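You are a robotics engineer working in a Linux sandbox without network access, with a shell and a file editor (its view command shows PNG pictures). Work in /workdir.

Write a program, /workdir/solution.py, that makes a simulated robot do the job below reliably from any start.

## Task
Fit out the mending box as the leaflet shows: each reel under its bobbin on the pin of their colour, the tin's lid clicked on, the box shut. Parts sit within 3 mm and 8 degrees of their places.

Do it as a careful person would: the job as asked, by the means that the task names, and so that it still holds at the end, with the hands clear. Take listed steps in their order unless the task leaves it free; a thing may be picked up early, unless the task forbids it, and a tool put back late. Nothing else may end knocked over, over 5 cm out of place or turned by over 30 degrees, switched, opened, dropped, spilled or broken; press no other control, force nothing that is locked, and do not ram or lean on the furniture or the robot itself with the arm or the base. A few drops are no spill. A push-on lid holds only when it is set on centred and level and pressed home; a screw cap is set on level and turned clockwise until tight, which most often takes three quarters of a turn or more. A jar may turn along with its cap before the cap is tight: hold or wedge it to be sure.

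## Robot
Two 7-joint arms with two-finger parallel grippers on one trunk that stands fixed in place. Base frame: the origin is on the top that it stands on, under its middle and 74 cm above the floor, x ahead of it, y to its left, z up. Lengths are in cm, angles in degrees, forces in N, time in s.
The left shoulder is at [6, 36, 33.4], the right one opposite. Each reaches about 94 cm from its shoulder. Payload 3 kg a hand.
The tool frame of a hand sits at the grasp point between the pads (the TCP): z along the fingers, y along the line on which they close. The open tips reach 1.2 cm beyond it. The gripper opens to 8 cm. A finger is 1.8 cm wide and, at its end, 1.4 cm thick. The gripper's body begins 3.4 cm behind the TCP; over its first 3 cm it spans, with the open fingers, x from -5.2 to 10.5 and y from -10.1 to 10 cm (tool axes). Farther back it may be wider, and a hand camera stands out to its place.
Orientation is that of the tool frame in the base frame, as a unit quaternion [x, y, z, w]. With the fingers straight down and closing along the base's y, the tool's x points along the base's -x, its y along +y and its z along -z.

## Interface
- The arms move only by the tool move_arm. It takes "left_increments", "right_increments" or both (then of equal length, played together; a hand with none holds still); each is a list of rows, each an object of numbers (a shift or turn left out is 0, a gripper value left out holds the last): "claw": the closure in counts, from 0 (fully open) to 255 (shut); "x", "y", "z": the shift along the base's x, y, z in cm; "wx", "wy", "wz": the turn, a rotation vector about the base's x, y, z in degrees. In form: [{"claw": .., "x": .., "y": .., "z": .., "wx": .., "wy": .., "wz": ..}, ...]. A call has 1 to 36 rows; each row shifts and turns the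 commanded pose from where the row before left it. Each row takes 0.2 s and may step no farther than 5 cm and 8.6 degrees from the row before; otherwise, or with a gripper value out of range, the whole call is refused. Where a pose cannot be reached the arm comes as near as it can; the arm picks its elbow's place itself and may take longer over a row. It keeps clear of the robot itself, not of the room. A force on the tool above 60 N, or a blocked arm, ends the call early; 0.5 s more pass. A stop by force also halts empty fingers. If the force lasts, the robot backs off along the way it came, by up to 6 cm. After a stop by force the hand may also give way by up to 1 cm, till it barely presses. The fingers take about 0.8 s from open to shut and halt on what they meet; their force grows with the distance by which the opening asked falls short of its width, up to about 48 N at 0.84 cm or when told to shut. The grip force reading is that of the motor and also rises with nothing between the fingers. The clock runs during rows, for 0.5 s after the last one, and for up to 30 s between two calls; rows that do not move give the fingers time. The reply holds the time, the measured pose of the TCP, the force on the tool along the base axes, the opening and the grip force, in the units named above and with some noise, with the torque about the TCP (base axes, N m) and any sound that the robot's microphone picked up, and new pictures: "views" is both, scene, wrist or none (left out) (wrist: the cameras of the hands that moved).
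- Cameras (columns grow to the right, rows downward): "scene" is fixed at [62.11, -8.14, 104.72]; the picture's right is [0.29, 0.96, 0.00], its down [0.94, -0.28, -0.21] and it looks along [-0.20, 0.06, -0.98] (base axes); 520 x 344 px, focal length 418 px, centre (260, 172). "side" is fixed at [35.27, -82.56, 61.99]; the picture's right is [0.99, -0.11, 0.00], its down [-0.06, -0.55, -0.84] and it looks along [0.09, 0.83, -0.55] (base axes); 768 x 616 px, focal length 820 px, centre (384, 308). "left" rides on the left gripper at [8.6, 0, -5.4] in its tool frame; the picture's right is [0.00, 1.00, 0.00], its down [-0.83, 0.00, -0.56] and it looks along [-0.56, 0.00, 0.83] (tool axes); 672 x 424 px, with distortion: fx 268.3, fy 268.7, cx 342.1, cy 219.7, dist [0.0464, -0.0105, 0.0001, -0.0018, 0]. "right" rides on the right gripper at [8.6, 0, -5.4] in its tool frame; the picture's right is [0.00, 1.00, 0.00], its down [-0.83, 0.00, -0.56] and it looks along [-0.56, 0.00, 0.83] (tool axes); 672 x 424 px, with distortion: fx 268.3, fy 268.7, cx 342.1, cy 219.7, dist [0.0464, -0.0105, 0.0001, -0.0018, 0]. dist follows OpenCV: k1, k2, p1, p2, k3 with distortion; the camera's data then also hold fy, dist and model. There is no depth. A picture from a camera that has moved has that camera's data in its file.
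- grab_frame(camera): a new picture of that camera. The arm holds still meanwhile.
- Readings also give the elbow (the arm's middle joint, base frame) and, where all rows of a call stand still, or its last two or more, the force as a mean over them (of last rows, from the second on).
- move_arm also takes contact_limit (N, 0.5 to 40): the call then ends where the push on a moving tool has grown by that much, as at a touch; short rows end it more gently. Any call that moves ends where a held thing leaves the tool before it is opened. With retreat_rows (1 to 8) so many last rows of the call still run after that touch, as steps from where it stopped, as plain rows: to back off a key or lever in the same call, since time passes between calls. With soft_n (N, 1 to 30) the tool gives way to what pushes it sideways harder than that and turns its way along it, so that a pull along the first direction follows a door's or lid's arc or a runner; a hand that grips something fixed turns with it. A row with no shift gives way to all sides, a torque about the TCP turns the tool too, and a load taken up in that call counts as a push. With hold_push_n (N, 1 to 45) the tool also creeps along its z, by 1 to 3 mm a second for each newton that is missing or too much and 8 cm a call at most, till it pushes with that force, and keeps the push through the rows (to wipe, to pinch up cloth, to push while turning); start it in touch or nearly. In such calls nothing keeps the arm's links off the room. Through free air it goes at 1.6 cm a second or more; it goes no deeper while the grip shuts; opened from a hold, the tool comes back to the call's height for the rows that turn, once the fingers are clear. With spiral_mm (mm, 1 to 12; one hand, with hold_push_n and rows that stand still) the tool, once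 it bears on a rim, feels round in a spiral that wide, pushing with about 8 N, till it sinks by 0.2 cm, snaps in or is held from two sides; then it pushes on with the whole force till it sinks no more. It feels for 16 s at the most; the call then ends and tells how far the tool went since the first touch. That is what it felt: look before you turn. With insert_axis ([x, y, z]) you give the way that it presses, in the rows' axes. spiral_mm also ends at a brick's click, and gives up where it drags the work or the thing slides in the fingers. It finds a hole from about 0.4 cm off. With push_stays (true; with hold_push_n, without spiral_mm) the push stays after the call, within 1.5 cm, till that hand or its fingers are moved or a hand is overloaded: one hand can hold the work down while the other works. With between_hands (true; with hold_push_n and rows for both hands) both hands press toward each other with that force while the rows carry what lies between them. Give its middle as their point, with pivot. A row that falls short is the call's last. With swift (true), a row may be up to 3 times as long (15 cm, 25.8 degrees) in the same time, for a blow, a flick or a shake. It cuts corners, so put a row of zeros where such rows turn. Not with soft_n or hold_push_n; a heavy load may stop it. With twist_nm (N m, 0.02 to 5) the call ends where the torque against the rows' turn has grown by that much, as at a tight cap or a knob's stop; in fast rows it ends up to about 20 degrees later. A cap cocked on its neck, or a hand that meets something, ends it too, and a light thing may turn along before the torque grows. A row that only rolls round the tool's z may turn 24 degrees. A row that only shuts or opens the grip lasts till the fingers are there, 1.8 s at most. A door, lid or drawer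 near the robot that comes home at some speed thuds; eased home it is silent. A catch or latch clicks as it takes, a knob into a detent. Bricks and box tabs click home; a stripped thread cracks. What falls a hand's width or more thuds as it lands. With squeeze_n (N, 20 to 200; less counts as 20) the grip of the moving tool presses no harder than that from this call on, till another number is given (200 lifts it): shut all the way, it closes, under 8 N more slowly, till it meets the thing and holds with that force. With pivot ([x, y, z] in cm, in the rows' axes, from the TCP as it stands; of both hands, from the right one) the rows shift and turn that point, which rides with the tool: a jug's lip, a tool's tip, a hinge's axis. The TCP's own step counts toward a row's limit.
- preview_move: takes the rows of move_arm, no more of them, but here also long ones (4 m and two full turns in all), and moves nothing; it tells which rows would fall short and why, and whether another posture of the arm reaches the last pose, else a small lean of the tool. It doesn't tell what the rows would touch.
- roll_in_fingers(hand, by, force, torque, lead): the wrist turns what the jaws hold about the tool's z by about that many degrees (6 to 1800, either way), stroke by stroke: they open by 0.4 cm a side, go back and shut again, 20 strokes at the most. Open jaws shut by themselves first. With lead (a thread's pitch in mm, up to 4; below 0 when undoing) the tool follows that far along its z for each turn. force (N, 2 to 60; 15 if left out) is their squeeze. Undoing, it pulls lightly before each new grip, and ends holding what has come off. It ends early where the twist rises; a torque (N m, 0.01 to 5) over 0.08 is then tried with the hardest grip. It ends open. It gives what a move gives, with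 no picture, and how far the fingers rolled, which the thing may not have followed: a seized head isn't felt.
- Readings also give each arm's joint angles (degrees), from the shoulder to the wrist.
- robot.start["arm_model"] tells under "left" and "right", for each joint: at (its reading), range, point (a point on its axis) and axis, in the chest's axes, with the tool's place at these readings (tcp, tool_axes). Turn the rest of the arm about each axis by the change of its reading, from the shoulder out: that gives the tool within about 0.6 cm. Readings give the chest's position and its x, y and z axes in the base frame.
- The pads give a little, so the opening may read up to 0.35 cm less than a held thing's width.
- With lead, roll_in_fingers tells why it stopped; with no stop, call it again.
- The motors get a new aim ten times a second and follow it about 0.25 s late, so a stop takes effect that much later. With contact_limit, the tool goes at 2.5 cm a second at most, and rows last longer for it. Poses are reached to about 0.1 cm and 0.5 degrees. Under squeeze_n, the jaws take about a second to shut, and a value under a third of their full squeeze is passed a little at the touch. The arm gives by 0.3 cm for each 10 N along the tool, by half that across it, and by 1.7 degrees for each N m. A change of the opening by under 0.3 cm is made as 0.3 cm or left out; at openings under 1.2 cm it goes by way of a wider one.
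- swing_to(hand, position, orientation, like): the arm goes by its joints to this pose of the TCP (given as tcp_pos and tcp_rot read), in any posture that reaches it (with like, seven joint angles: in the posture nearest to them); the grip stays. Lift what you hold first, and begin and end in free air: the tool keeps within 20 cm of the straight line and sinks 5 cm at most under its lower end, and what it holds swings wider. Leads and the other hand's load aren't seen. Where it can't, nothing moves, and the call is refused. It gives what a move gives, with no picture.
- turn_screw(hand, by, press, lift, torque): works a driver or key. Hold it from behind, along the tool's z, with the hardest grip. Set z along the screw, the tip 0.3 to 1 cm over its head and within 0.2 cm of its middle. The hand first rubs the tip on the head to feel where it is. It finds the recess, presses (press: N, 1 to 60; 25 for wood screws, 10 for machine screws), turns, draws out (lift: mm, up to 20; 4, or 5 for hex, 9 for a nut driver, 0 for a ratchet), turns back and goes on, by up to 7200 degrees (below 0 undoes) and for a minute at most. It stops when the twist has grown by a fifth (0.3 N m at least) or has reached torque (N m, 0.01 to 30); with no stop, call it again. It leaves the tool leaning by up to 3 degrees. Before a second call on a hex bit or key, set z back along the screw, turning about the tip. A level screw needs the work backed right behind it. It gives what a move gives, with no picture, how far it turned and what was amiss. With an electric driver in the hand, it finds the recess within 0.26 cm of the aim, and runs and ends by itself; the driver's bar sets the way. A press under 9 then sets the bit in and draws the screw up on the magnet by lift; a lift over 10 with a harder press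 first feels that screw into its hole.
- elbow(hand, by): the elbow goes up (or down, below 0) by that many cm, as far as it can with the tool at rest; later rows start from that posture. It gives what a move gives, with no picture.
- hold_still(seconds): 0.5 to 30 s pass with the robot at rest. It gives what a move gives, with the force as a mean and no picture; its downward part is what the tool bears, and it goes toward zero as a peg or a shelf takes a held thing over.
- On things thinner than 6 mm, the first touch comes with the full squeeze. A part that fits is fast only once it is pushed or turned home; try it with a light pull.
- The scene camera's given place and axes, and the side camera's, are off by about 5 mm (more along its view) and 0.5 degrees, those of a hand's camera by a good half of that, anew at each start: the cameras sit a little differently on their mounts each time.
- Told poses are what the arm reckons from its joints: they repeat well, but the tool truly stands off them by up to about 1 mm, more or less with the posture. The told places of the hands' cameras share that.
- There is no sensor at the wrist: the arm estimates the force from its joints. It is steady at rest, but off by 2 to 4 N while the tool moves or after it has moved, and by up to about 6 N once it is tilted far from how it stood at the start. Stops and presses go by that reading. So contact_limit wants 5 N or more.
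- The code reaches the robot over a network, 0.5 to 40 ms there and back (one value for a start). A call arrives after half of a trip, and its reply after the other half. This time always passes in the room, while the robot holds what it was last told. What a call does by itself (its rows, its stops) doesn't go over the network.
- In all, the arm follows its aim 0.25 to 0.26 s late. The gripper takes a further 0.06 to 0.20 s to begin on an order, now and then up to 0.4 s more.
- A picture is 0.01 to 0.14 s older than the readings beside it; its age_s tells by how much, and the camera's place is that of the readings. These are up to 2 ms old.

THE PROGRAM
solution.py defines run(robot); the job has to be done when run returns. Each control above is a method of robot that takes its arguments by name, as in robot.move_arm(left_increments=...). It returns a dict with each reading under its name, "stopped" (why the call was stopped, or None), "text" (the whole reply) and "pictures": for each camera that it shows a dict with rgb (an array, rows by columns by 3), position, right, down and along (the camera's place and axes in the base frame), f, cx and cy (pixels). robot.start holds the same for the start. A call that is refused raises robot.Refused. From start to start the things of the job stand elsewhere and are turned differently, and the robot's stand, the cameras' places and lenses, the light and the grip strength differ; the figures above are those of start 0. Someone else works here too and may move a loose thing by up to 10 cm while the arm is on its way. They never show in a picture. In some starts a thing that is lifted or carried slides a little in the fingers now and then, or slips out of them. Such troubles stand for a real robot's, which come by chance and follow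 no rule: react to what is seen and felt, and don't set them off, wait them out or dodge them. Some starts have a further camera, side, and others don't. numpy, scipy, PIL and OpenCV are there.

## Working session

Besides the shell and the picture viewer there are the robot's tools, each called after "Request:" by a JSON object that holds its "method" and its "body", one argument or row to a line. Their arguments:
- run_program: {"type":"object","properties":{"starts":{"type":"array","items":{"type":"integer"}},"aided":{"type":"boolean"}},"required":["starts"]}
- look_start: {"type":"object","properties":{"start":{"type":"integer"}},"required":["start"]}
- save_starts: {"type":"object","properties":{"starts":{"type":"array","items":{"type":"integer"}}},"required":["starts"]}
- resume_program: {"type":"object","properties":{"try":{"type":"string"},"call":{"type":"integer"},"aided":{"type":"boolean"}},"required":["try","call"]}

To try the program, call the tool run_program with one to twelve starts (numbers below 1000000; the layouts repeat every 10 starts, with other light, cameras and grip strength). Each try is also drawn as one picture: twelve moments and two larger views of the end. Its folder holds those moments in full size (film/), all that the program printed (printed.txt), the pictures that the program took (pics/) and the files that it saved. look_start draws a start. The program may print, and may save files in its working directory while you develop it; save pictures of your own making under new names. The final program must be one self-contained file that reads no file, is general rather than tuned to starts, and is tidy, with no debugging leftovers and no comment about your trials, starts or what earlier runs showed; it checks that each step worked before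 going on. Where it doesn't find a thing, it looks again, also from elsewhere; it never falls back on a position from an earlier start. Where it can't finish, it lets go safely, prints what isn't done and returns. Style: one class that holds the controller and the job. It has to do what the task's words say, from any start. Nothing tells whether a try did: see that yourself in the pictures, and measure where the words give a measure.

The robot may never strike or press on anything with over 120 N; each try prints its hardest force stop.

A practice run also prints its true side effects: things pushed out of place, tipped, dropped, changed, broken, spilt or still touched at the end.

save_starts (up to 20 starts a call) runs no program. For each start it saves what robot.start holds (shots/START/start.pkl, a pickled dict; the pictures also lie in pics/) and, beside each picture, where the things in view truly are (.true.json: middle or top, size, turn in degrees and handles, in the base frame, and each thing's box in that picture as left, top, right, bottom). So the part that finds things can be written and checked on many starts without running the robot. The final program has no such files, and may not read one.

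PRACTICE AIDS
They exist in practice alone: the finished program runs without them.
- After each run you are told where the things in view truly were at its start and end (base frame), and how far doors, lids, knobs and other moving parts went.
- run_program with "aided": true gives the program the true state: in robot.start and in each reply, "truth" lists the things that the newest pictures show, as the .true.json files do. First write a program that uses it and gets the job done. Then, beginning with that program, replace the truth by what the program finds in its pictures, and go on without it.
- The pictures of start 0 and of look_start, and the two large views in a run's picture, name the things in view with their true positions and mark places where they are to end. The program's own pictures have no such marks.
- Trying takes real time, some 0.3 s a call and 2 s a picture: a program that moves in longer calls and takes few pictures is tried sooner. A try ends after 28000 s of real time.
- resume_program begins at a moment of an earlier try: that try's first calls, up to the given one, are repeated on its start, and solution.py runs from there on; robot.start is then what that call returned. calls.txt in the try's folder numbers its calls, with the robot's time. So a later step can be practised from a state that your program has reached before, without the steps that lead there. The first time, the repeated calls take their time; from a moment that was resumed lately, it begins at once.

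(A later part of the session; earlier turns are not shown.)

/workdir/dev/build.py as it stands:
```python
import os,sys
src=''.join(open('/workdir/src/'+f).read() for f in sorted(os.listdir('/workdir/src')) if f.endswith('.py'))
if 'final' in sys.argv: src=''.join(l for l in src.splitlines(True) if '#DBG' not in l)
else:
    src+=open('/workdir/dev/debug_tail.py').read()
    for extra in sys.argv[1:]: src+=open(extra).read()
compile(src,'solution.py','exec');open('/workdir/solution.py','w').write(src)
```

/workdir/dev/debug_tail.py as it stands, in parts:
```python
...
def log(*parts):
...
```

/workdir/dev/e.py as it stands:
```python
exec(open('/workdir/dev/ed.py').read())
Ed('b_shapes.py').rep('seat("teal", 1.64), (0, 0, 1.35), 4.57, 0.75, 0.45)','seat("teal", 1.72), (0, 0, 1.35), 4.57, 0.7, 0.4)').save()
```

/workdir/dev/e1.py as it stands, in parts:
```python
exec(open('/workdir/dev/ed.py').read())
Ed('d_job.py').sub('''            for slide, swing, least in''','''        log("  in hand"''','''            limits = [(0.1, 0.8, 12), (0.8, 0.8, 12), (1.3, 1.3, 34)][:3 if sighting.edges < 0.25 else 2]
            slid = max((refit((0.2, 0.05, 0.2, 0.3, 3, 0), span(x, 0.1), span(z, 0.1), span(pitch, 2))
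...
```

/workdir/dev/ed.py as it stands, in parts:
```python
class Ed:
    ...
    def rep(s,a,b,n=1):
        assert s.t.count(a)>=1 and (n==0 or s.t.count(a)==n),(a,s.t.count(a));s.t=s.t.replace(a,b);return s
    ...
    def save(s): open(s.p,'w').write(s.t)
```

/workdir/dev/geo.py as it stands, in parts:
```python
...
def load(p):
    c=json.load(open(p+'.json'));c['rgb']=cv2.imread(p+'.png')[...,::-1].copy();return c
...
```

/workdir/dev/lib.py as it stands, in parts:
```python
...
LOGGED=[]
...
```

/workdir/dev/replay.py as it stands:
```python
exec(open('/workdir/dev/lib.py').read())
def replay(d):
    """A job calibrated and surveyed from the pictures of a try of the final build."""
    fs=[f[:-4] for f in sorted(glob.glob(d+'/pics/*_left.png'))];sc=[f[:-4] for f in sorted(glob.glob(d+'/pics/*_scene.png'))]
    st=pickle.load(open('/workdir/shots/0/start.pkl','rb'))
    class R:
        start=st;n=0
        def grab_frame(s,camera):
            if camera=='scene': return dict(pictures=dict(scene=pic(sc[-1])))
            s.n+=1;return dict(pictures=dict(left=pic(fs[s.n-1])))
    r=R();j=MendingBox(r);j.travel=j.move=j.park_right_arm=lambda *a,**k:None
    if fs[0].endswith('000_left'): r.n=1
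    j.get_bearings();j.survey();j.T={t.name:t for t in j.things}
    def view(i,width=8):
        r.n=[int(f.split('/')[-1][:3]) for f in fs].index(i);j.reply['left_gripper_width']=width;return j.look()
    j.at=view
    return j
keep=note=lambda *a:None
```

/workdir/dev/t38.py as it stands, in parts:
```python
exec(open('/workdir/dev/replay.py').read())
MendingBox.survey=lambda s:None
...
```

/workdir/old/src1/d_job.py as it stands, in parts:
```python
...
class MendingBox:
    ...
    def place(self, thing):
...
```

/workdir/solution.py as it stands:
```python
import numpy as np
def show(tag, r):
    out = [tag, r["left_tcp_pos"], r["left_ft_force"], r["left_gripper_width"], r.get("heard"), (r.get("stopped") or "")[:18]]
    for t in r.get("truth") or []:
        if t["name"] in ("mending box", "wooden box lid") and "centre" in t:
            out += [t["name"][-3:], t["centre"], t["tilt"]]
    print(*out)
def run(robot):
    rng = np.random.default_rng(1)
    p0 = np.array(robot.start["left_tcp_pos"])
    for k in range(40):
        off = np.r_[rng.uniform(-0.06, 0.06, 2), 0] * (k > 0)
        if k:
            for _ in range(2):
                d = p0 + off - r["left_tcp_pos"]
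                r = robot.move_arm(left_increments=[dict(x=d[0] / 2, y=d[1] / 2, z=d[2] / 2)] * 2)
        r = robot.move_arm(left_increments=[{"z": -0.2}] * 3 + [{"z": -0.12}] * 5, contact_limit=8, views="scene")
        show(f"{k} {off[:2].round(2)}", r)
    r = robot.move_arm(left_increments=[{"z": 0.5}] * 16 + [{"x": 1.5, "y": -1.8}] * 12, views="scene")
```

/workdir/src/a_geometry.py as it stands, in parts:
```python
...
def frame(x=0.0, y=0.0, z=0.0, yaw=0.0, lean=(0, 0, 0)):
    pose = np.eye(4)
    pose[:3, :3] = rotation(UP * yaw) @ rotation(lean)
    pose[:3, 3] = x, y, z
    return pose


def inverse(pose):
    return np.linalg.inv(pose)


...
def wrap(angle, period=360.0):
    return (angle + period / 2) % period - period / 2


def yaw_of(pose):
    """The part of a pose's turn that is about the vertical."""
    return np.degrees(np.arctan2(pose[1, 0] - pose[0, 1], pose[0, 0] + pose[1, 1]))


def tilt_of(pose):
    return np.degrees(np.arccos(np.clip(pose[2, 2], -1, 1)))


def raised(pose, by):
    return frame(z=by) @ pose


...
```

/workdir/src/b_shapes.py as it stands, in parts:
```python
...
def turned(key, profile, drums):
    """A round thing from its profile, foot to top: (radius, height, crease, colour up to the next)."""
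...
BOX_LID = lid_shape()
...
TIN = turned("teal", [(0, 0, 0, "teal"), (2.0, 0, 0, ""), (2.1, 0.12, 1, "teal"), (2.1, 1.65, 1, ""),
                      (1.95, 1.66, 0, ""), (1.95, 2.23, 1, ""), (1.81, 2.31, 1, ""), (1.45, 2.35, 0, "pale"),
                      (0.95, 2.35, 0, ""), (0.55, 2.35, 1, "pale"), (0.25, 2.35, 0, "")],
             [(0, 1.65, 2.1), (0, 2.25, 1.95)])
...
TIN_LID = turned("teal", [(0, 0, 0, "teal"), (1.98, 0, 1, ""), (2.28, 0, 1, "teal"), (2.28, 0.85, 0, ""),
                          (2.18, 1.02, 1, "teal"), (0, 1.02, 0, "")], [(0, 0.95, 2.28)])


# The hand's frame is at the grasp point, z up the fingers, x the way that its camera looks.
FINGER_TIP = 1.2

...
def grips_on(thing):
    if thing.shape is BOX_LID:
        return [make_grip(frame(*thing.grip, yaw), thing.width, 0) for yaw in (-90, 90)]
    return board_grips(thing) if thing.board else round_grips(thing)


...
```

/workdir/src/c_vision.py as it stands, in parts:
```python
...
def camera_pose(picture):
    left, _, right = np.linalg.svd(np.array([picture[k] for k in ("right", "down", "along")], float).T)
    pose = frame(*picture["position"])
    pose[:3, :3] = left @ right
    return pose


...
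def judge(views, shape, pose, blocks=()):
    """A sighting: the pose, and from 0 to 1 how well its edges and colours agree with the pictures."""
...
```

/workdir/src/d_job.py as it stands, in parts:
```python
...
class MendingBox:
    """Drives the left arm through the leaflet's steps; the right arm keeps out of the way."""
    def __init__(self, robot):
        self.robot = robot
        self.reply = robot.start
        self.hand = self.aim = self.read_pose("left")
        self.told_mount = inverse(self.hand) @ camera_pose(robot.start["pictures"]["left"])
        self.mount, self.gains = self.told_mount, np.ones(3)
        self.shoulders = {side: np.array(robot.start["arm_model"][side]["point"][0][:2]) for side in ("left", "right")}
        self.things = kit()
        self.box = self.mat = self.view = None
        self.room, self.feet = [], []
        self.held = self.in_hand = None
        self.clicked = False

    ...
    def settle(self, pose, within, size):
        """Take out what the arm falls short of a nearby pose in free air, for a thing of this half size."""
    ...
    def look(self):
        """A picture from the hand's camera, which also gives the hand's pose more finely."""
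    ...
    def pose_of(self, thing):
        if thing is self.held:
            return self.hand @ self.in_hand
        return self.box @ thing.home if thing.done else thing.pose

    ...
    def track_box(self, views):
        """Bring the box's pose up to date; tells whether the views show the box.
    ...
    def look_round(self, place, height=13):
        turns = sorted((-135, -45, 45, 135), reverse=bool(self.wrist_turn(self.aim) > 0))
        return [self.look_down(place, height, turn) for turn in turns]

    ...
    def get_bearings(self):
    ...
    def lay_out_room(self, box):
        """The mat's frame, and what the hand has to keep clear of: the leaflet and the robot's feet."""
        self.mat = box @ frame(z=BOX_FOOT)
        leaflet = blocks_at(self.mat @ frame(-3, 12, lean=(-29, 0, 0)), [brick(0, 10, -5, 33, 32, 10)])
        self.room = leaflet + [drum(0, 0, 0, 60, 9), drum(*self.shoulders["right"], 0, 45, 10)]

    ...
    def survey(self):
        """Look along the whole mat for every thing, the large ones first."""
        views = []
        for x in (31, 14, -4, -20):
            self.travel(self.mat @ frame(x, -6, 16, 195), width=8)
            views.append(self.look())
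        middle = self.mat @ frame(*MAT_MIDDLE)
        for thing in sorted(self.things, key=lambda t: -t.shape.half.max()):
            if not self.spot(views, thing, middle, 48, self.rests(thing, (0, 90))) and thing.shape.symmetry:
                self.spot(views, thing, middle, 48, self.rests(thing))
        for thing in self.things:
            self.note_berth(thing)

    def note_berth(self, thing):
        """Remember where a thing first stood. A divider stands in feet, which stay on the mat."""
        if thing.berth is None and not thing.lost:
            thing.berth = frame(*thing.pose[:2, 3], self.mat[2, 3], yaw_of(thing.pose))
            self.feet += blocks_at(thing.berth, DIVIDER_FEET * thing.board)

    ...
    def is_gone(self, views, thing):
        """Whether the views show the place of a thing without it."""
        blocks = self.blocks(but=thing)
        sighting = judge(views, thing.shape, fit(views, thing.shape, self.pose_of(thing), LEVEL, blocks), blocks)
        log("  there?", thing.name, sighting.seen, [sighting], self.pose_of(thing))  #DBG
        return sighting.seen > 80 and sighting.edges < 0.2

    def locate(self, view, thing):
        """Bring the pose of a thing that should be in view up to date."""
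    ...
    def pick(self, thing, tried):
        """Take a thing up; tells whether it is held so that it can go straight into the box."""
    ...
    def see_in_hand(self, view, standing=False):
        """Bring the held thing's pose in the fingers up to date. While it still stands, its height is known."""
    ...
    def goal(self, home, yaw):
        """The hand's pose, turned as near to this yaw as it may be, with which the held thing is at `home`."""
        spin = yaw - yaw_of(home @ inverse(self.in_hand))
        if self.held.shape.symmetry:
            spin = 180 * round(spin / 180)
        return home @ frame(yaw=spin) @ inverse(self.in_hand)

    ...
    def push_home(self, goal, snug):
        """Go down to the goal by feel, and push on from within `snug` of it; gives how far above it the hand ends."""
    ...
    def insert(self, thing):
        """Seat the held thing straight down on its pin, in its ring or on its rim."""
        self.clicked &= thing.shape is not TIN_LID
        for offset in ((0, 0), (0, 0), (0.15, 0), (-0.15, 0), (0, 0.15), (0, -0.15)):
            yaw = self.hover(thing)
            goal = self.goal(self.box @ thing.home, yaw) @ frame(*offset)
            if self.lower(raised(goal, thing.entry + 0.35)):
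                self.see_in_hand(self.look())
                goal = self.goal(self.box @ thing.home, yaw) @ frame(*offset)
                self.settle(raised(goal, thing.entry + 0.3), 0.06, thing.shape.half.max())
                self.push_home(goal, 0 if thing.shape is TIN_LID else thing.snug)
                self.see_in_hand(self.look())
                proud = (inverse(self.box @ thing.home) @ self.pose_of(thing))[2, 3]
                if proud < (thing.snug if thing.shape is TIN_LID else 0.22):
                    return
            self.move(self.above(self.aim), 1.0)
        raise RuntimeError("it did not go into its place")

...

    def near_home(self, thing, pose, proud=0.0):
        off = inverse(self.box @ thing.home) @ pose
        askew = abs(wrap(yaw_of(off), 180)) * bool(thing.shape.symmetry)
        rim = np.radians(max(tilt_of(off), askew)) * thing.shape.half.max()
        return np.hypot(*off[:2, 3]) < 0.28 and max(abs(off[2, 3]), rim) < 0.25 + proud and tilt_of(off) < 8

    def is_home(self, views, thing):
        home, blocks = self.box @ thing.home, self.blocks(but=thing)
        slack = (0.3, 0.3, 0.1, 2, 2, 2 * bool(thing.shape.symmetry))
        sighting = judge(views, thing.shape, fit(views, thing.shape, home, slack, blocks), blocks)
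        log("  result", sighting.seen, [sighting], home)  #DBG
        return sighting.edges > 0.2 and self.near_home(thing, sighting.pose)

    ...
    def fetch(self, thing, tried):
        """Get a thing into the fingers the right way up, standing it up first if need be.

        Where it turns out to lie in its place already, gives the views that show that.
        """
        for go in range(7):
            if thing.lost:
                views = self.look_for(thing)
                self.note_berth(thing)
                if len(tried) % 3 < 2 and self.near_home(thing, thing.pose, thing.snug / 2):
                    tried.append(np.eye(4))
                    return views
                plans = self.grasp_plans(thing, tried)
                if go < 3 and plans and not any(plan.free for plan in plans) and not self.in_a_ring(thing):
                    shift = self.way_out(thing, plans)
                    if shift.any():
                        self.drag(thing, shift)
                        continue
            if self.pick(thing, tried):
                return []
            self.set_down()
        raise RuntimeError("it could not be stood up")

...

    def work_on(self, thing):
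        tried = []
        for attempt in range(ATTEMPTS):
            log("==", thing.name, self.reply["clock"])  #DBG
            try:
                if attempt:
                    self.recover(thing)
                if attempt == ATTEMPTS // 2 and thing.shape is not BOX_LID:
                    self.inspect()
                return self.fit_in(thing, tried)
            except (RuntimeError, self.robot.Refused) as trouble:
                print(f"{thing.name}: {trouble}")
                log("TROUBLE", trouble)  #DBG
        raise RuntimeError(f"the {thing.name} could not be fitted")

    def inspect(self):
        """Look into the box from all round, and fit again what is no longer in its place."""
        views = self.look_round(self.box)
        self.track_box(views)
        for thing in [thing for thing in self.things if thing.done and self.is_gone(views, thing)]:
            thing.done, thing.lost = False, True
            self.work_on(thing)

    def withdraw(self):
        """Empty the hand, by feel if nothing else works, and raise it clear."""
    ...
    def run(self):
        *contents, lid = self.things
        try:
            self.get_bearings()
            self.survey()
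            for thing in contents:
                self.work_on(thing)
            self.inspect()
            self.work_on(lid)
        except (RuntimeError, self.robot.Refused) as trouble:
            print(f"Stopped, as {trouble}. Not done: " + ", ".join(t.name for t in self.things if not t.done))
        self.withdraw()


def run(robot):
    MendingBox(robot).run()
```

```bash
cd /workdir && cp -r src old/src_candidate4 && cat dev/debug_tail.py && cat dev/ed.py && python3 - <<'EOF'
exec(open('dev/ed.py').read())
Ed('b_shapes.py').rep('''                          (2.18, 1.02, 1, "teal"), (0, 1.02, 0, "")], [(0, 0.95, 2.28)])
''','''                          (2.18, 1.02, 1, "teal"), (0, 1.02, 0, "")], [(0, 0.95, 2.28)])
SHUT_TIN = turned("teal", [(0, 0, 0, "teal"), (2.0, 0, 0, ""), (2.1, 0.12, 1, "teal"), (2.1, 1.7, 0, ""),
                           (2.28, 1.7, 1, "teal"), (2.28, 2.55, 0, ""), (2.18, 2.72, 1, "teal"), (0, 2.72, 0, "")],
                  [(1.7, 2.65, 2.28), (0, 1.7, 2.1)])
''').save()
e=Ed('d_job.py')
e.rep('''        """Seat the held thing straight down on its pin, in its ring or on its rim."""
        self.clicked &= thing.shape is not TIN_LID
        for offset in ((0, 0), (0, 0), (0.15, 0), (-0.15, 0), (0, 0.15), (0, -0.15)):
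''','''        """Seat the held thing straight down on its pin, in its ring or on its rim.

        The box's lid has to go on smoothly and at once, for it hides what a knock may do to the things under it.
        """
        self.clicked &= thing.shape is not TIN_LID
        offsets = (0, 0), (0, 0), (0.15, 0), (-0.15, 0), (0, 0.15), (0, -0.15)
        for offset in offsets[:1] if thing.shape is BOX_LID else offsets:
''')
e.rep('''                goal = self.goal(self.box @ thing.home, yaw) @ frame(*offset)
                self.settle(raised(goal, thing.entry + 0.3), 0.06, thing.shape.half.max())
                self.push_home(goal, 0 if thing.shape is TIN_LID else thing.snug)
                self.see_in_hand(self.look())
''','''                goal, before = self.goal(self.box @ thing.home, yaw) @ frame(*offset), self.in_hand
                self.settle(raised(goal, thing.entry + 0.3), 0.06, thing.shape.half.max())
                self.push_home(goal, 0 if thing.shape is TIN_LID else thing.snug)
                self.see_in_hand(self.look())
                if thing.shape is BOX_LID and (self.in_hand - before)[2, 3] > 0.1:
                    raise RuntimeError("it knocked against the box")
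''')
e.rep('''    def near_home(self''','''    def join_tin(self, lid):
        """Once its lid has clicked on, the tin goes where the lid goes: from here on the two are one thing."""
        tin = next(thing for thing in self.things if thing.shape is TIN)
        self.things = [thing for thing in self.things if thing is not tin]
        lid.name, lid.shape, lid.grip = "shut tin", SHUT_TIN, (0, 0, 2.7)
        lid.home, lid.pose, lid.entry, lid.snug = tin.home, self.pose_of(tin), tin.entry, tin.snug

    def near_home(self''')
e.rep('''        Where it turns out to lie in its place already, gives the views that show that.
        """''','''        Where it turns out to lie in its place already, gives the views that show that.
        The box's lid is taken from the mat, after a last look into the open box.
        """''')
e.rep('''            if self.pick(thing, tried):
                return []
''','''            covers_box = thing.shape is BOX_LID and (thing.pose - self.mat)[2, 3] > 1.2
            if thing.shape is BOX_LID and not covers_box:
                self.inspect()
            if self.pick(thing, tried) and not covers_box:
                return []
''')
e.rep('''            views = []
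        if not views:
''','''            views = []
        if thing.shape is TIN_LID:
            self.join_tin(thing)
        if not views:
''')
e.rep('''    def work_on(self, thing):
        tried = []
''','''    def waiting(self):
        return [thing for thing in self.things if not thing.done]

    def work_on(self, thing):
        """Have goes at a thing, till it is fitted or one that comes before it turns out to be out of place."""
        tried = []
''')
e.rep('''                log("TROUBLE", trouble)  #DBG
''','''                log("TROUBLE", trouble)  #DBG
                if self.waiting()[0] is not thing:
                    return None
''')
e.rep('''        """Look into the box from all round, and fit again what is no longer in its place."""
        views = self.look_round(self.box)
        self.track_box(views)
        for thing in [thing for thing in self.things if thing.done and self.is_gone(views, thing)]:
            thing.done, thing.lost = False, True
            self.work_on(thing)
''','''        """Look into the box from all round; what is no longer in its place has to be fitted again."""
        views = self.look_round(self.box)
        self.track_box(views)
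        astray = [thing for thing in self.things if thing.done and self.is_gone(views, thing)]
        for thing in astray:
            thing.pose, thing.done, thing.lost = self.pose_of(thing), False, True
        if astray:
            raise RuntimeError("it has to wait for " + ", ".join(f"the {thing.name}" for thing in astray))
''')
e.rep('''        *contents, lid = self.things
        try:
            self.get_bearings()
            self.survey()
            for thing in contents:
                self.work_on(thing)
            self.inspect()
            self.work_on(lid)
        except (RuntimeError, self.robot.Refused) as trouble:
            print(f"Stopped, as {trouble}. Not done: " + ", ".join(t.name for t in self.things if not t.done))
        self.withdraw()
''','''        try:
            self.get_bearings()
            self.survey()
            for _ in range(2 * len(self.things)):
                if self.waiting():
                    self.work_on(self.waiting()[0])
        except (RuntimeError, self.robot.Refused) as trouble:
            print(f"Stopped, as {trouble}.")
        if self.waiting():
            print("Not done: " + ", ".join(thing.name for thing in self.waiting()))
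        self.withdraw()
''')
e.save()
EOF
cat > dev/t51.py <<'EOF'
exec(open('/workdir/dev/replay.py').read())
import base64
j=replay('runs/025_start69')
for t in j.things[:-1]: t.done=True
vs=[j.at(i) for i in (370,372,374,376)];j.track_box(vs)
lid=j.things[-1];j.locate(j.at(380,4.4),lid)
v=j.at(384,2.93);j.held=lid
j.in_hand=min((inverse(g.pose) for g in grips_on(lid)),key=lambda p:abs(v.hand@p-lid.pose).max())
for i,w in ((384,2.93),(387,2.93),(389,2.93),(392,3.0)):
    j.see_in_hand(j.at(i,w),standing=i==384);print(i,j.in_hand[:3,3],tilt_of(j.in_hand))
    if i==389: pre=j.in_hand
L=lambda a:np.asarray(a).tolist()
S=dict(mount=L(j.mount),gains=L(j.gains),box=L(j.box),mat=L(j.mat),told=L(j.told_mount),poses={t.name:L(t.berth) for t in j.things},in_hand=L(j.in_hand),pre=L(pre))
open('dev/x_state69.py','w').write('\n\nSTATE = '+repr(S)+'\nARM = '+repr(j.robot.start['arm_model'])+'\n')
EOF
python3 dev/t51.py; head -c 300 dev/x_state69.py; tail -c 300 dev/x_state69.py
```

```text
import pickle, time
_LOG = open("log.txt", "w")
_KEPT = []
_T0 = time.time()
np.set_printoptions(precision=2, suppress=True, linewidth=200)
_PLAIN = set()


def log(*parts):
    out, parts = [], list(parts)
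    while parts:
        p = parts.pop(0)
        if isinstance(p, list) and p and isinstance(p[0], Record):
            ref = parts.pop(0) if parts and getattr(parts[0], "shape", None) == (4, 4) else np.eye(4)
            for s in p:
                d = inverse(ref) @ s.pose
                out.append(f"e{s.edges:.2f} c{s.colours:.2f} {d[:3, 3]} yaw {yaw_of(d):.1f} axis {np.degrees(np.arcsin(d[:2, 2].clip(-1, 1))).round(1)}{' DOWN' * bool(d[2, 2] < -.5)}")
        else:
            out.append(f"{p:.2f}" if isinstance(p, float) else str(p))
    print(f"[v{len(_KEPT) - 1}]", *out, file=_LOG, flush=True)


def note(job, options):
    extra = {k: v for k, v in job.reply.items() if k not in job.robot.start and "allow a turn" not in k and "mean force" not in k and k not in ("truth", "stops so far")}
    if extra:
        log("  NOTE", job.reply["clock"], {k: str(v)[:40] for k, v in extra.items()}, job.reply["left_ft_force"])
    elif not options and np.linalg.norm(job.aim[:3, 3] - job.hand[:3, 3]) > 0.5:
        log("  SHORT", job.reply["clock"], job.aim[:3, 3] - job.hand[:3, 3], job.reply["left_joint angles"])


def keep(job, view):
    _KEPT.append(dict(hand=view.hand, pose=view.pose, width=job.width, box=job.box, mat=job.mat,
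                      mount=job.mount, told_mount=job.told_mount, joints=job.reply["left_joint angles"],
                      clock=job.reply["clock"], held=job.held and job.held.name, wall=time.time() - _T0,
                      in_hand=None if job.in_hand is None else job.in_hand.copy(),
                      poses={t.name: t.pose for t in job.things}, lost=[t.name for t in job.things if t.lost], aim=job.aim, feet=job.feet, truth=job.reply.get("truth"), done=[t.name for t in job.things if t.done]))
    pickle.dump(_KEPT, open("kept.pkl", "wb"))
class Ed:
    def __init__(s,p): s.p='/workdir/src/'+p;s.t=open(s.p).read()
    def rep(s,a,b,n=1):
        assert s.t.count(a)>=1 and (n==0 or s.t.count(a)==n),(a,s.t.count(a));s.t=s.t.replace(a,b);return s
    def sub(s,a,b,new):
        i=s.t.index(a);j=s.t.index(b,i+1) if b else len(s.t);s.t=s.t[:i]+new+s.t[j:];return s
    def save(s): open(s.p,'w').write(s.t)
384 [ 0.03 -0.01 -4.75] 0.044477442688705286
387 [ 0.05 -0.01 -4.76] 0.07292496706702421
389 [ 0.03 -0.01 -4.75] 0.039691215676840294
392 [ 0.08 -0.01 -4.5 ] 1.065484536082993


STATE = {'mount': [[-0.0014185521115492837, 0.8264873513003047, 0.5629535023876431, -8.066555127082191], [0.9999815176163787, 0.004500602513087199, -0.004087664695596458, 0.08553626503499068], [-0.005912033114864356, 0.5629372990996652, -0.8264784601832175, 4.92287624098374], [0.0, 0.0, 0.0, 1.0]]083, 0.9997], [-0.4115, 0.9114, -0.0021], [0.7333, 0.3297, -0.5946], [-0.41, 0.9121, 0.0001], [0.0002, 0.0002, -1.0]], 'slides': [False, False, False, False, False, False, False], 'tcp': [53.43, -14.56, -5.1], 'tool_axes': [[-1.0, -0.0005, -0.0002], [-0.0005, 1.0, 0.0002], [0.0002, 0.0002, -1.0]]}}
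```

```bash
cd /workdir && cat > dev/x_resume69.py <<'EOF'


_fit = MendingBox.fit_in


def _bearings(self):
    A = np.array
    self.mount, self.gains, self.box, self.told_mount = A(STATE["mount"]), A(STATE["gains"]), A(STATE["box"]), A(STATE["told"])
    self.lay_out_room(A(STATE["mat"]) @ frame(z=-BOX_FOOT))
    for t in self.things:
        t.pose, t.lost = A(STATE["poses"][t.name]), False
        self.note_berth(t)
        t.done = t.shape is not BOX_LID
    self.join_tin(self.things[-2])
    self.clicked = True
    if self.width < 3.5:
        self.held, self.in_hand = self.things[-1], A(STATE["in_hand"])


def _fitting(self, thing, tried):
    if self.held:
        raise RuntimeError("KNOCKED")
    return _fit(self, thing, tried)


MendingBox.get_bearings, MendingBox.survey, MendingBox.fit_in = _bearings, lambda self: None, _fitting


def run(robot):
    robot.start = {"arm_model": ARM, **robot.start, **robot.grab_frame(camera="left")}
    MendingBox(robot).run()
EOF
python3 dev/build.py dev/x_state69.py dev/x_resume69.py
```

```text
(no output)
```

Request:
{"method": "resume_program", "body": {
  "try": "025_start69",
  "call": 354,
  "aided": true
}}

```text
start 69: the program ran to its end; ended at 945 s after 168 calls; force stops 0; side effects: none; picture: runs/033_start69/film.png
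truly, at the start (base frame, cm): long divider middle [49.3, -5.3, 1.5], turned 41.0 degrees; short divider middle [47.4, -14.2, 1.5], turned 41.0 degrees; short divider middle [61.4, -2.2, 1.5], turned 41.0 degrees; red cotton reel middle [59.0, 28.6, 1.8], turned 41.0 degrees; red wound bobbin middle [58.6, 20.4, 0.6], turned 41.0 degrees; yellow cotton reel middle [50.3, 21.2, 1.8], turned 41.0 degrees; yellow wound bobbin middle [67.2, 27.8, 0.6], turned 41.0 degrees; green cotton reel middle [63.3, 32.3, 1.8], turned 41.0 degrees; green wound bobbin middle [54.2, 16.7, 0.6], turned 41.0 degrees; blue cotton reel middle [54.7, 24.9, 1.8], turned 41.0 degrees; blue wound bobbin middle [62.9, 24.1, 0.6], turned 41.0 degrees; pincushion middle [70.9, 21.7, 1.7], turned 41.0 degrees; round tape measure middle [59.5, 12.0, 0.9], turned 41.0 degrees; thread wax cake middle [75.8, 16.0, 0.9], turned 41.0 degrees; button tin middle [65.2, 16.9, 1.1], turned 41.0 degrees; thimble middle [66.3, 7.9, 1.1], turned 41.0 degrees
truly, at the end (base frame, cm): wooden box lid middle [40.6, 4.7, 6.0], turned -140.0 degrees; mending box middle [40.6, 4.7, 2.7], turned 40.0 degrees; black work board middle [44.8, 0.0, 0.0], turned 41.0 degrees; mending box leaflet middle [20.4, 23.4, 12.3], turned 44.0 degrees
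box's lid: KNOCKED
box's lid: it has to wait for the pincushion, the shut tin
```

```bash
cd /workdir && grep -v "settle\|NOTE" runs/033_start69/log.txt | cut -c1-200 | head -150
```

```text
[v-1] == box's lid 550.20
[v-1] TROUBLE KNOCKED
[v-1] == box's lid 550.20
[v0]   in hand e0.48 c1.00 [ 0.07 -0.01 -4.5 ] yaw -91.4 axis [-1.1  0.1] | SLID e0.57 c1.00 [ 0.04 -0.   -4.47] yaw -90.4 axis [-1.1 -0. ]
[v0]   inserted [-0.04  0.01 -0.01] [-0.1, -0.1, -2.8] 3.00
[v4]   track box 2681 e0.58 c0.10 [-0.03 -0.04 -0.01] yaw -0.5 axis [0. 0.]
[v8]   seek box's lid 0.80 e0.80 c1.00 [-26.93  -4.91   0.03] yaw 90.0 axis [ 0.1 -0.1] tilt 0.09
[v12]   track box 2710 e0.57 c0.14 [-0.01  0.    0.01] yaw -0.0 axis [0. 0.]
[v12]   there? long divider 611 e0.71 c1.00 [-0.03  0.04 -0.  ] yaw 0.0 axis [0. 0.]
[v12]   there? first short divider 391 e0.69 c0.97 [-0.03 -0.02  0.02] yaw 0.0 axis [0. 0.]
[v12]   there? second short divider 398 e0.65 c1.00 [-0.12 -0.03 -0.01] yaw 0.0 axis [0. 0.]
[v12]   there? red reel 358 e0.47 c0.99 [ 0.06 -0.01  0.08] yaw 0.6 axis [0. 0.]
[v12]   there? yellow reel 434 e0.44 c0.99 [0.03 0.01 0.09] yaw -0.2 axis [0. 0.]
[v12]   there? green reel 405 e0.44 c0.93 [ 0.05 -0.06  0.07] yaw -0.3 axis [0. 0.]
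[v12]   there? blue reel 301 e0.54 c0.96 [0.01 0.02 0.03] yaw -0.1 axis [0. 0.]
[v12]   there? red bobbin 286 e0.63 c1.00 [ 0.    0.05 -0.05] yaw 0.0 axis [0. 0.]
[v12]   there? yellow bobbin 355 e0.70 c0.98 [ 0.02 -0.01 -0.04] yaw 0.1 axis [0. 0.]
[v12]   there? green bobbin 337 e0.67 c0.96 [ 0.   -0.07 -0.04] yaw -0.1 axis [0. 0.]
[v12]   there? blue bobbin 258 e0.53 c0.97 [-0.03 -0.   -0.04] yaw -0.1 axis [0. 0.]
[v12]   there? thimble 335 e0.65 c1.00 [ 0.02 -0.01  0.01] yaw -0.7 axis [0. 0.]
[v12]   there? wax cake 308 e0.59 c0.97 [-0.01 -0.06  0.08] yaw 0.9 axis [0. 0.]
[v12]   there? pincushion 240 e0.16 c0.74 [-0.01 -0.05  0.  ] yaw -0.7 axis [0. 0.]
[v12]   there? tape measure 499 e0.64 c0.56 [-0.04 -0.04 -0.06] yaw -1.2 axis [0. 0.]
[v12]   there? shut tin 390 e0.10 c0.86 [ 0.01 -0.01  0.03] yaw 0.3 axis [0. 0.]
[v12] TROUBLE it has to wait for the pincushion, the shut tin
[v12] == pincushion 635.70
[v16]   seek pincushion 0.44 e0.47 c0.94 [-9.93 -3.56  2.63] yaw 75.8 axis [84.8 -4.5] tilt 87.45
[v16]   grasp worth -6.90 drawback 8.10 open 3.90 tilt 9.95 in hand 90.00 [0.   1.1  1.65]
[v17]   locate e0.66 c0.85 [0.04 0.03 0.03] yaw 0.0 axis [0.4 0.1] still 0.55
[v18]   low 70 e0.46 c0.90 [-0.   -0.   -0.02] yaw -0.1 axis [-0.3 -0.5]
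[v18]   gripped 3.41 22.90 [-0.03 -1.65 -1.09]
[v19]   in hand e0.13 c0.86 [-0.03 -1.65 -1.09] yaw 179.8 axis [-0. 90.] | e0.42 c0.95 [-0.3  -1.69 -1.09] yaw 179.8 axis [ 0. 90.]
[v20]   in hand e0.23 c0.96 [-0.3  -1.7  -1.09] yaw 179.8 axis [ 0. 90.] | SLID e0.48 c0.93 [-0.5  -1.73 -1.  ] yaw -168.3 axis [-0.  89.8]
[v20]   set down [ 12.   -14.     2.33] hand tilt 54.00 thing tilt 90.13 0.89
[v20]   inserted [-0.03 -0.03  0.09] [-1.0, -0.9, -0.1] 3.40
[v24]   seek pincushion 0.52 e0.60 c0.87 [ 11.11 -11.82   2.04] yaw 134.3 axis [ 60.7 -29.2] tilt 88.08
[v24]   grasp worth 0.88 drawback 3.75 open 5.70 tilt 53.42 in hand 35.00 [0.57 0.09 1.92]
[v25]   locate e0.66 c0.97 [ 0.02  0.03 -0.01] yaw -0.0 axis [-0.   0.1] still 0.62
[v26]   low 90 e0.39 c0.98 [-0.01 -0.01  0.02] yaw 0.2 axis [-0.6 -0. ]
[v26]   gripped 4.13 22.60 [-0.55  0.   -1.86]
[v27]   in hand e0.42 c0.97 [-0.55 -0.   -1.86] yaw 171.0 axis [35.3 -0. ] | e0.55 c0.96 [-0.6  -0.   -1.85] yaw 171.0 axis [35.1 -0. ]
[v28]   in hand e0.52 c0.96 [-0.6  -0.   -1.85] yaw 171.0 axis [35.1 -0. ]
[v28]   set down [ 18.   -12.     2.08] hand tilt 30.00 thing tilt 5.11 6.66
[v28]   inserted [-0.03  0.04  0.01] [-1.4, 0.3, 1.2] 4.13
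[v32]   seek pincushion 0.65 e0.71 c0.92 [ 17.61 -12.31   0.12] yaw -0.6 axis [0. 0.] tilt 0.00
[v32]   grasp worth 4.79 drawback 0.00 open 5.70 tilt 0.00 in hand 0.00 [0.  0.  1.9]
[v33]   locate e0.76 c0.92 [ 0.03  0.03 -0.01] yaw 0.0 axis [0. 0.] still 0.70
[v34]   low 86 e0.60 c0.76 [ 0.01 -0.02 -0.04] yaw 0.0 axis [0. 0.]
[v34]   gripped 4.15 23.10 [ 0.    0.   -1.97]
[v35]   in hand e0.52 c0.76 [ 0.01 -0.   -1.97] yaw 117.0 axis [0.2 0. ] | e0.56 c0.78 [ 0.01 -0.01 -1.97] yaw 117.0 axis [ 0.2 -0. ]
[v35]   place yaw -130.09 -6.71
[v36]   in hand e0.48 c0.79 [ 0.01 -0.01 -1.97] yaw 117.0 axis [ 0.2 -0. ]
[v36]   track box 399 e0.58 c0.89 [-0.01  0.03 -0.03] yaw 0.1 axis [0. 0.]
[v37]   in hand e0.52 c0.79 [ 0.01 -0.   -1.97] yaw 117.0 axis [ 0.2 -0. ]
[v37]   inserted [-0.02 -0.04  0.07] [-0.5, 0.9, 1.0] 4.15
[v38]   in hand e0.45 c0.80 [ 0.01 -0.01 -1.97] yaw 117.0 axis [ 0.2 -0. ]
[v39]   track box 371 e0.54 c0.82 [-0.01 -0.01  0.01] yaw -0.0 axis [0. 0.]
[v39]   result 67 e0.66 c0.92 [-0.03  0.08  0.07] yaw -0.0 axis [-0.1 -0.1]
[v39] == shut tin 826.00
[v43]   seek shut tin 0.54 e0.58 c0.93 [-1.08 -4.91  1.07] yaw -0.6 axis [0. 0.] tilt 0.00
[v43]   drag [0.7  1.66 0.  ] [0.   0.   2.56] 4.75
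[v43]   dragged [ 0.67  1.5  -0.1 ] [2.8, -2.6, 5.1]
[v44]   track box 735 e0.58 c0.57 [-0.   -0.06 -0.01] yaw -0.0 axis [0. 0.]
[v48]   seek shut tin 0.51 e0.60 c0.85 [-0.09 -3.58  0.6 ] yaw -0.6 axis [0. 0.] tilt 0.00
[v48]   result 392 e0.74 c0.86 [0.09 0.02 0.06] yaw 0.0 axis [ 0.  -0.9]
[v48] == box's lid 893.60
[v52]   track box 2681 e0.59 c0.20 [0.01 0.03 0.02] yaw -0.0 axis [0. 0.]
[v52]   there? long divider 617 e0.71 c1.00 [-0.01  0.04 -0.03] yaw 0.0 axis [0. 0.]
[v52]   there? first short divider 393 e0.70 c1.00 [-0.05 -0.03  0.  ] yaw -0.0 axis [0. 0.]
[v52]   there? second short divider 399 e0.66 c1.00 [-0.04 -0.04 -0.01] yaw -0.1 axis [0. 0.]
[v52]   there? red reel 359 e0.45 c0.99 [0.05 0.   0.04] yaw 0.6 axis [0. 0.]
[v52]   there? yellow reel 434 e0.45 c0.99 [0.03 0.03 0.05] yaw -0.5 axis [0. 0.]
[v52]   there? green reel 404 e0.42 c0.86 [ 0.05 -0.03  0.  ] yaw 0.2 axis [0. 0.]
[v52]   there? blue reel 296 e0.51 c0.99 [ 0.03  0.03 -0.01] yaw -0.2 axis [0. 0.]
[v52]   there? red bobbin 289 e0.62 c0.99 [-0.02  0.06 -0.09] yaw 0.1 axis [0. 0.]
[v52]   there? yellow bobbin 353 e0.67 c0.96 [ 0.    0.   -0.08] yaw -0.0 axis [0. 0.]
[v52]   there? green bobbin 344 e0.65 c0.98 [ 0.03 -0.06 -0.04] yaw 1.3 axis [0. 0.]
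[v52]   there? blue bobbin 258 e0.56 c0.95 [-0.01  0.01 -0.06] yaw 0.2 axis [0. 0.]
[v52]   there? thimble 336 e0.65 c1.00 [ 0.03 -0.   -0.02] yaw -2.2 axis [0. 0.]
[v52]   there? wax cake 308 e0.59 c0.92 [ 0.   -0.05  0.06] yaw 0.6 axis [0. 0.]
[v52]   there? pincushion 240 e0.53 c0.92 [-0.05  0.06  0.05] yaw -0.3 axis [0. 0.]
[v52]   there? tape measure 499 e0.63 c0.56 [-0.03 -0.05 -0.06] yaw -1.1 axis [0. 0.]
[v52]   there? shut tin 391 e0.72 c0.86 [ 0.09 -0.05  0.02] yaw 1.7 axis [0. 0.]
[v52]   grasp worth 4.75 drawback 0 open 4.40 tilt 0.09 in hand 0.00 [0.   0.   4.75]
[v53]   locate e0.76 c1.00 [ 0.01 -0.04  0.02] yaw 0.1 axis [ 0. -0.] still 0.71
[v54]   low 153 e0.60 c1.00 [-0.02  0.01  0.  ] yaw 0.0 axis [ 0.  -0.1]
[v54]   gripped 2.93 49.70 [ 0.05  0.   -4.76]
[v55]   in hand e0.58 c1.00 [ 0.07 -0.   -4.76] yaw -90.0 axis [-0. -0.] | e0.61 c1.00 [ 0.08 -0.02 -4.77] yaw -90.1 axis [-0.1  0.2]
[v55]   place yaw -89.92 4.73
[v56]   in hand e0.62 c1.00 [ 0.09 -0.02 -4.77] yaw -90.1 axis [-0.1  0.2] | SLID e0.62 c1.00 [ 0.09 -0.02 -4.77] yaw -90.1 axis [-0.2  0.2]
[v56]   track box 44 e0.81 c0.00 [-0. -0.  0.] yaw -0.1 axis [0. 0.]
[v57]   in hand e0.62 c1.00 [ 0.08 -0.02 -4.77] yaw -90.1 axis [-0.2  0.2] | SLID e0.63 c1.00 [ 0.07 -0.02 -4.76] yaw -90.1 axis [-0.1  0.2]
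[v57]   inserted [ 0.03 -0.02  0.01] [-0.2, -1.6, 0.0] 2.93
[v58]   in hand e0.61 c1.00 [ 0.08 -0.02 -4.76] yaw -90.0 axis [-0.2  0.2] | SLID e0.63 c1.00 [ 0.09 -0.02 -4.76] yaw -90.0 axis [-0.3  0.2]
[v59]   result 179 e0.71 c1.00 [-0.03 -0.    0.  ] yaw -0.1 axis [0. 0.]
```

View /workdir/runs/033_start69/film.png

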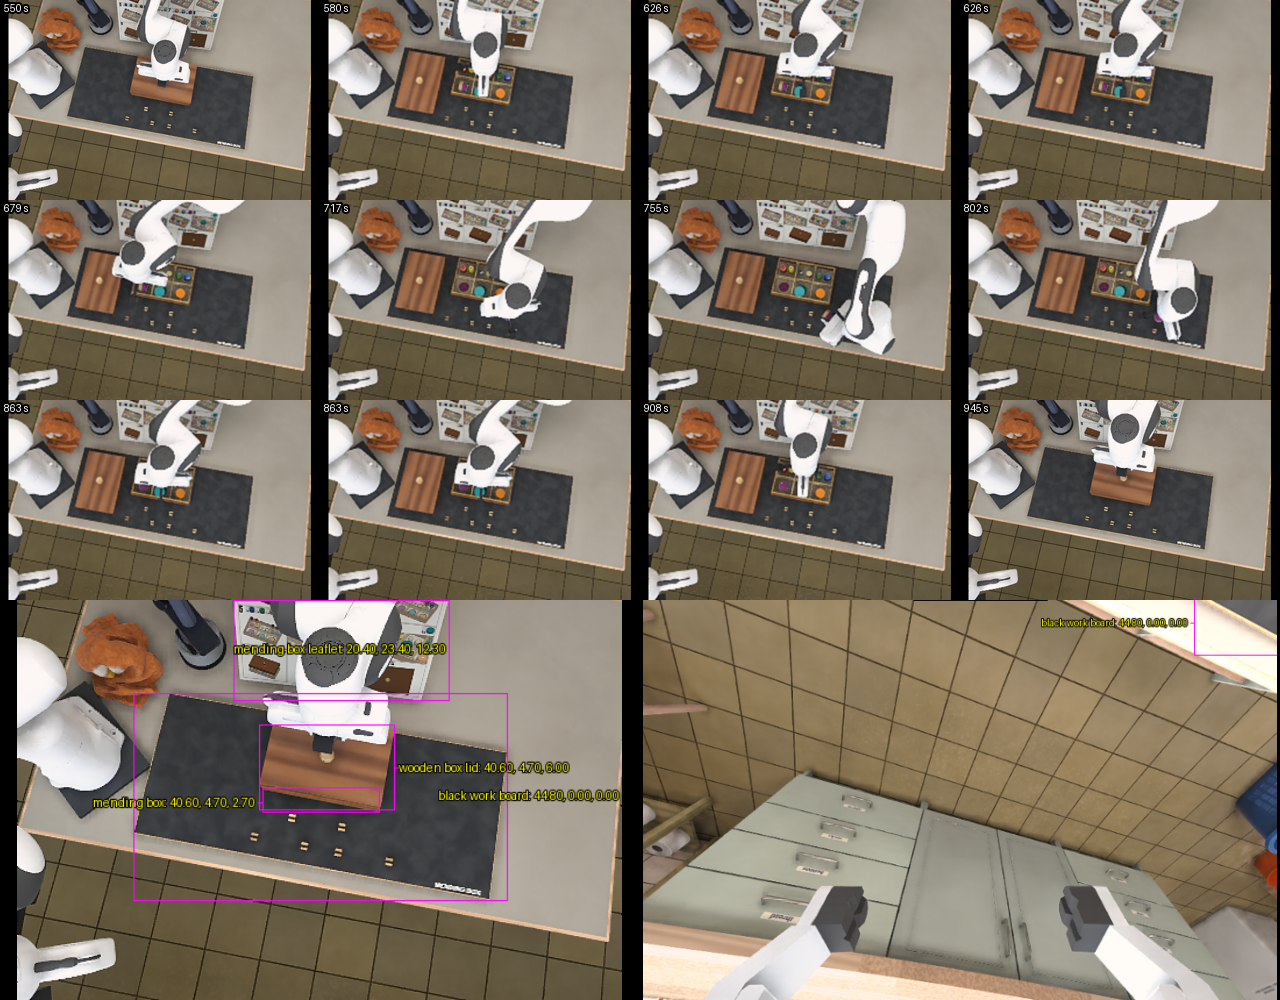

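```bash
cd /workdir && cat > dev/t52.py <<'EOF'
exec(open('/workdir/dev/replay.py').read())
import multiprocessing as mp,re,os
cv2.setNumThreads(1)
def one(d):
    try:
        fs=[f[:-4] for f in sorted(glob.glob(d+'/pics/*_left.png'))];ids=[int(f.split('/')[-1].split('_')[0]) for f in fs]
        if max(ids)>999: return d,None
        j=replay(d)
        for t in j.things[:-2]: t.done=True
        # the last four views with open fingers from the same point over the box
        P=[camera_pose(json.load(open(f+'.json')))@inverse(j.told_mount) for f in fs]
        ks=[k for k in range(len(P)-3) if all(np.linalg.norm((P[k+i]-P[k])[:3,3])<.5 for i in range(4)) and abs((P[k]-j.mat)[2,3]-13)<.4 and abs(wrap(yaw_of(P[k+1])-yaw_of(P[k])))>80]
        k=ks[-1];vs=[j.at(ids[k+i]) for i in range(4)];j.track_box(vs)
        lid=j.things[-2];out={}
        v=j.at(ids[k-1],0)
        blocks=j.blocks(but=lid);out['old']=j.is_home([v],lid),LOGGED[-1]
        j.join_tin(lid);out['new']=j.is_home([v],lid),LOGGED[-1];lid.done=True
        for t in j.things[:-1]:
            home,blocks=j.box@t.home,j.blocks(but=t)
            s=judge(vs,t.shape,fit(vs,t.shape,home,LEVEL,blocks),blocks)
            s2=judge(vs,t.shape,fit(vs,t.shape,home,(0.3,0.3,0.1,2,2,2*bool(t.shape.symmetry)),blocks),blocks)
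            o,o2=inverse(home)@s.pose,inverse(home)@s2.pose
            out[t.name]=(s.seen,s.edges,np.hypot(*o[:2,3]),o[2,3],s2.edges,np.hypot(*o2[:2,3]),o2[2,3],tilt_of(o2),j.near_home(t,s2.pose))
        return d,out
    except Exception as e: return d,repr(e)
ds=sorted(glob.glob('runs/02[25]_*')+glob.glob('runs/019_*')+glob.glob('runs/016_*')+glob.glob('runs/015_*'))
R=mp.Pool(2).map(one,ds,1);pickle.dump(R,open('dev/t52.pkl','wb'))
for d,o in R: print(d[5:],o if not isinstance(o,dict) else (o['old'],o['new']))
R=[(d,o) for d,o in R if isinstance(o,dict)]
for n in list(R[0][1])[2:]:
    A=np.array([o[n] for d,o in R],float);print(n.ljust(22),'min',A.min(0),'max',A.max(0),np.sort(A[:,1])[:4],R[A[:,1].argmin()][0][5:])
EOF
time python3 dev/t52.py 2>&1 | cut -c1-260
```

```text
Still running in the background as job /tmp/bash_jobs.1000/a05d63c62a06 (pid 12681).
```

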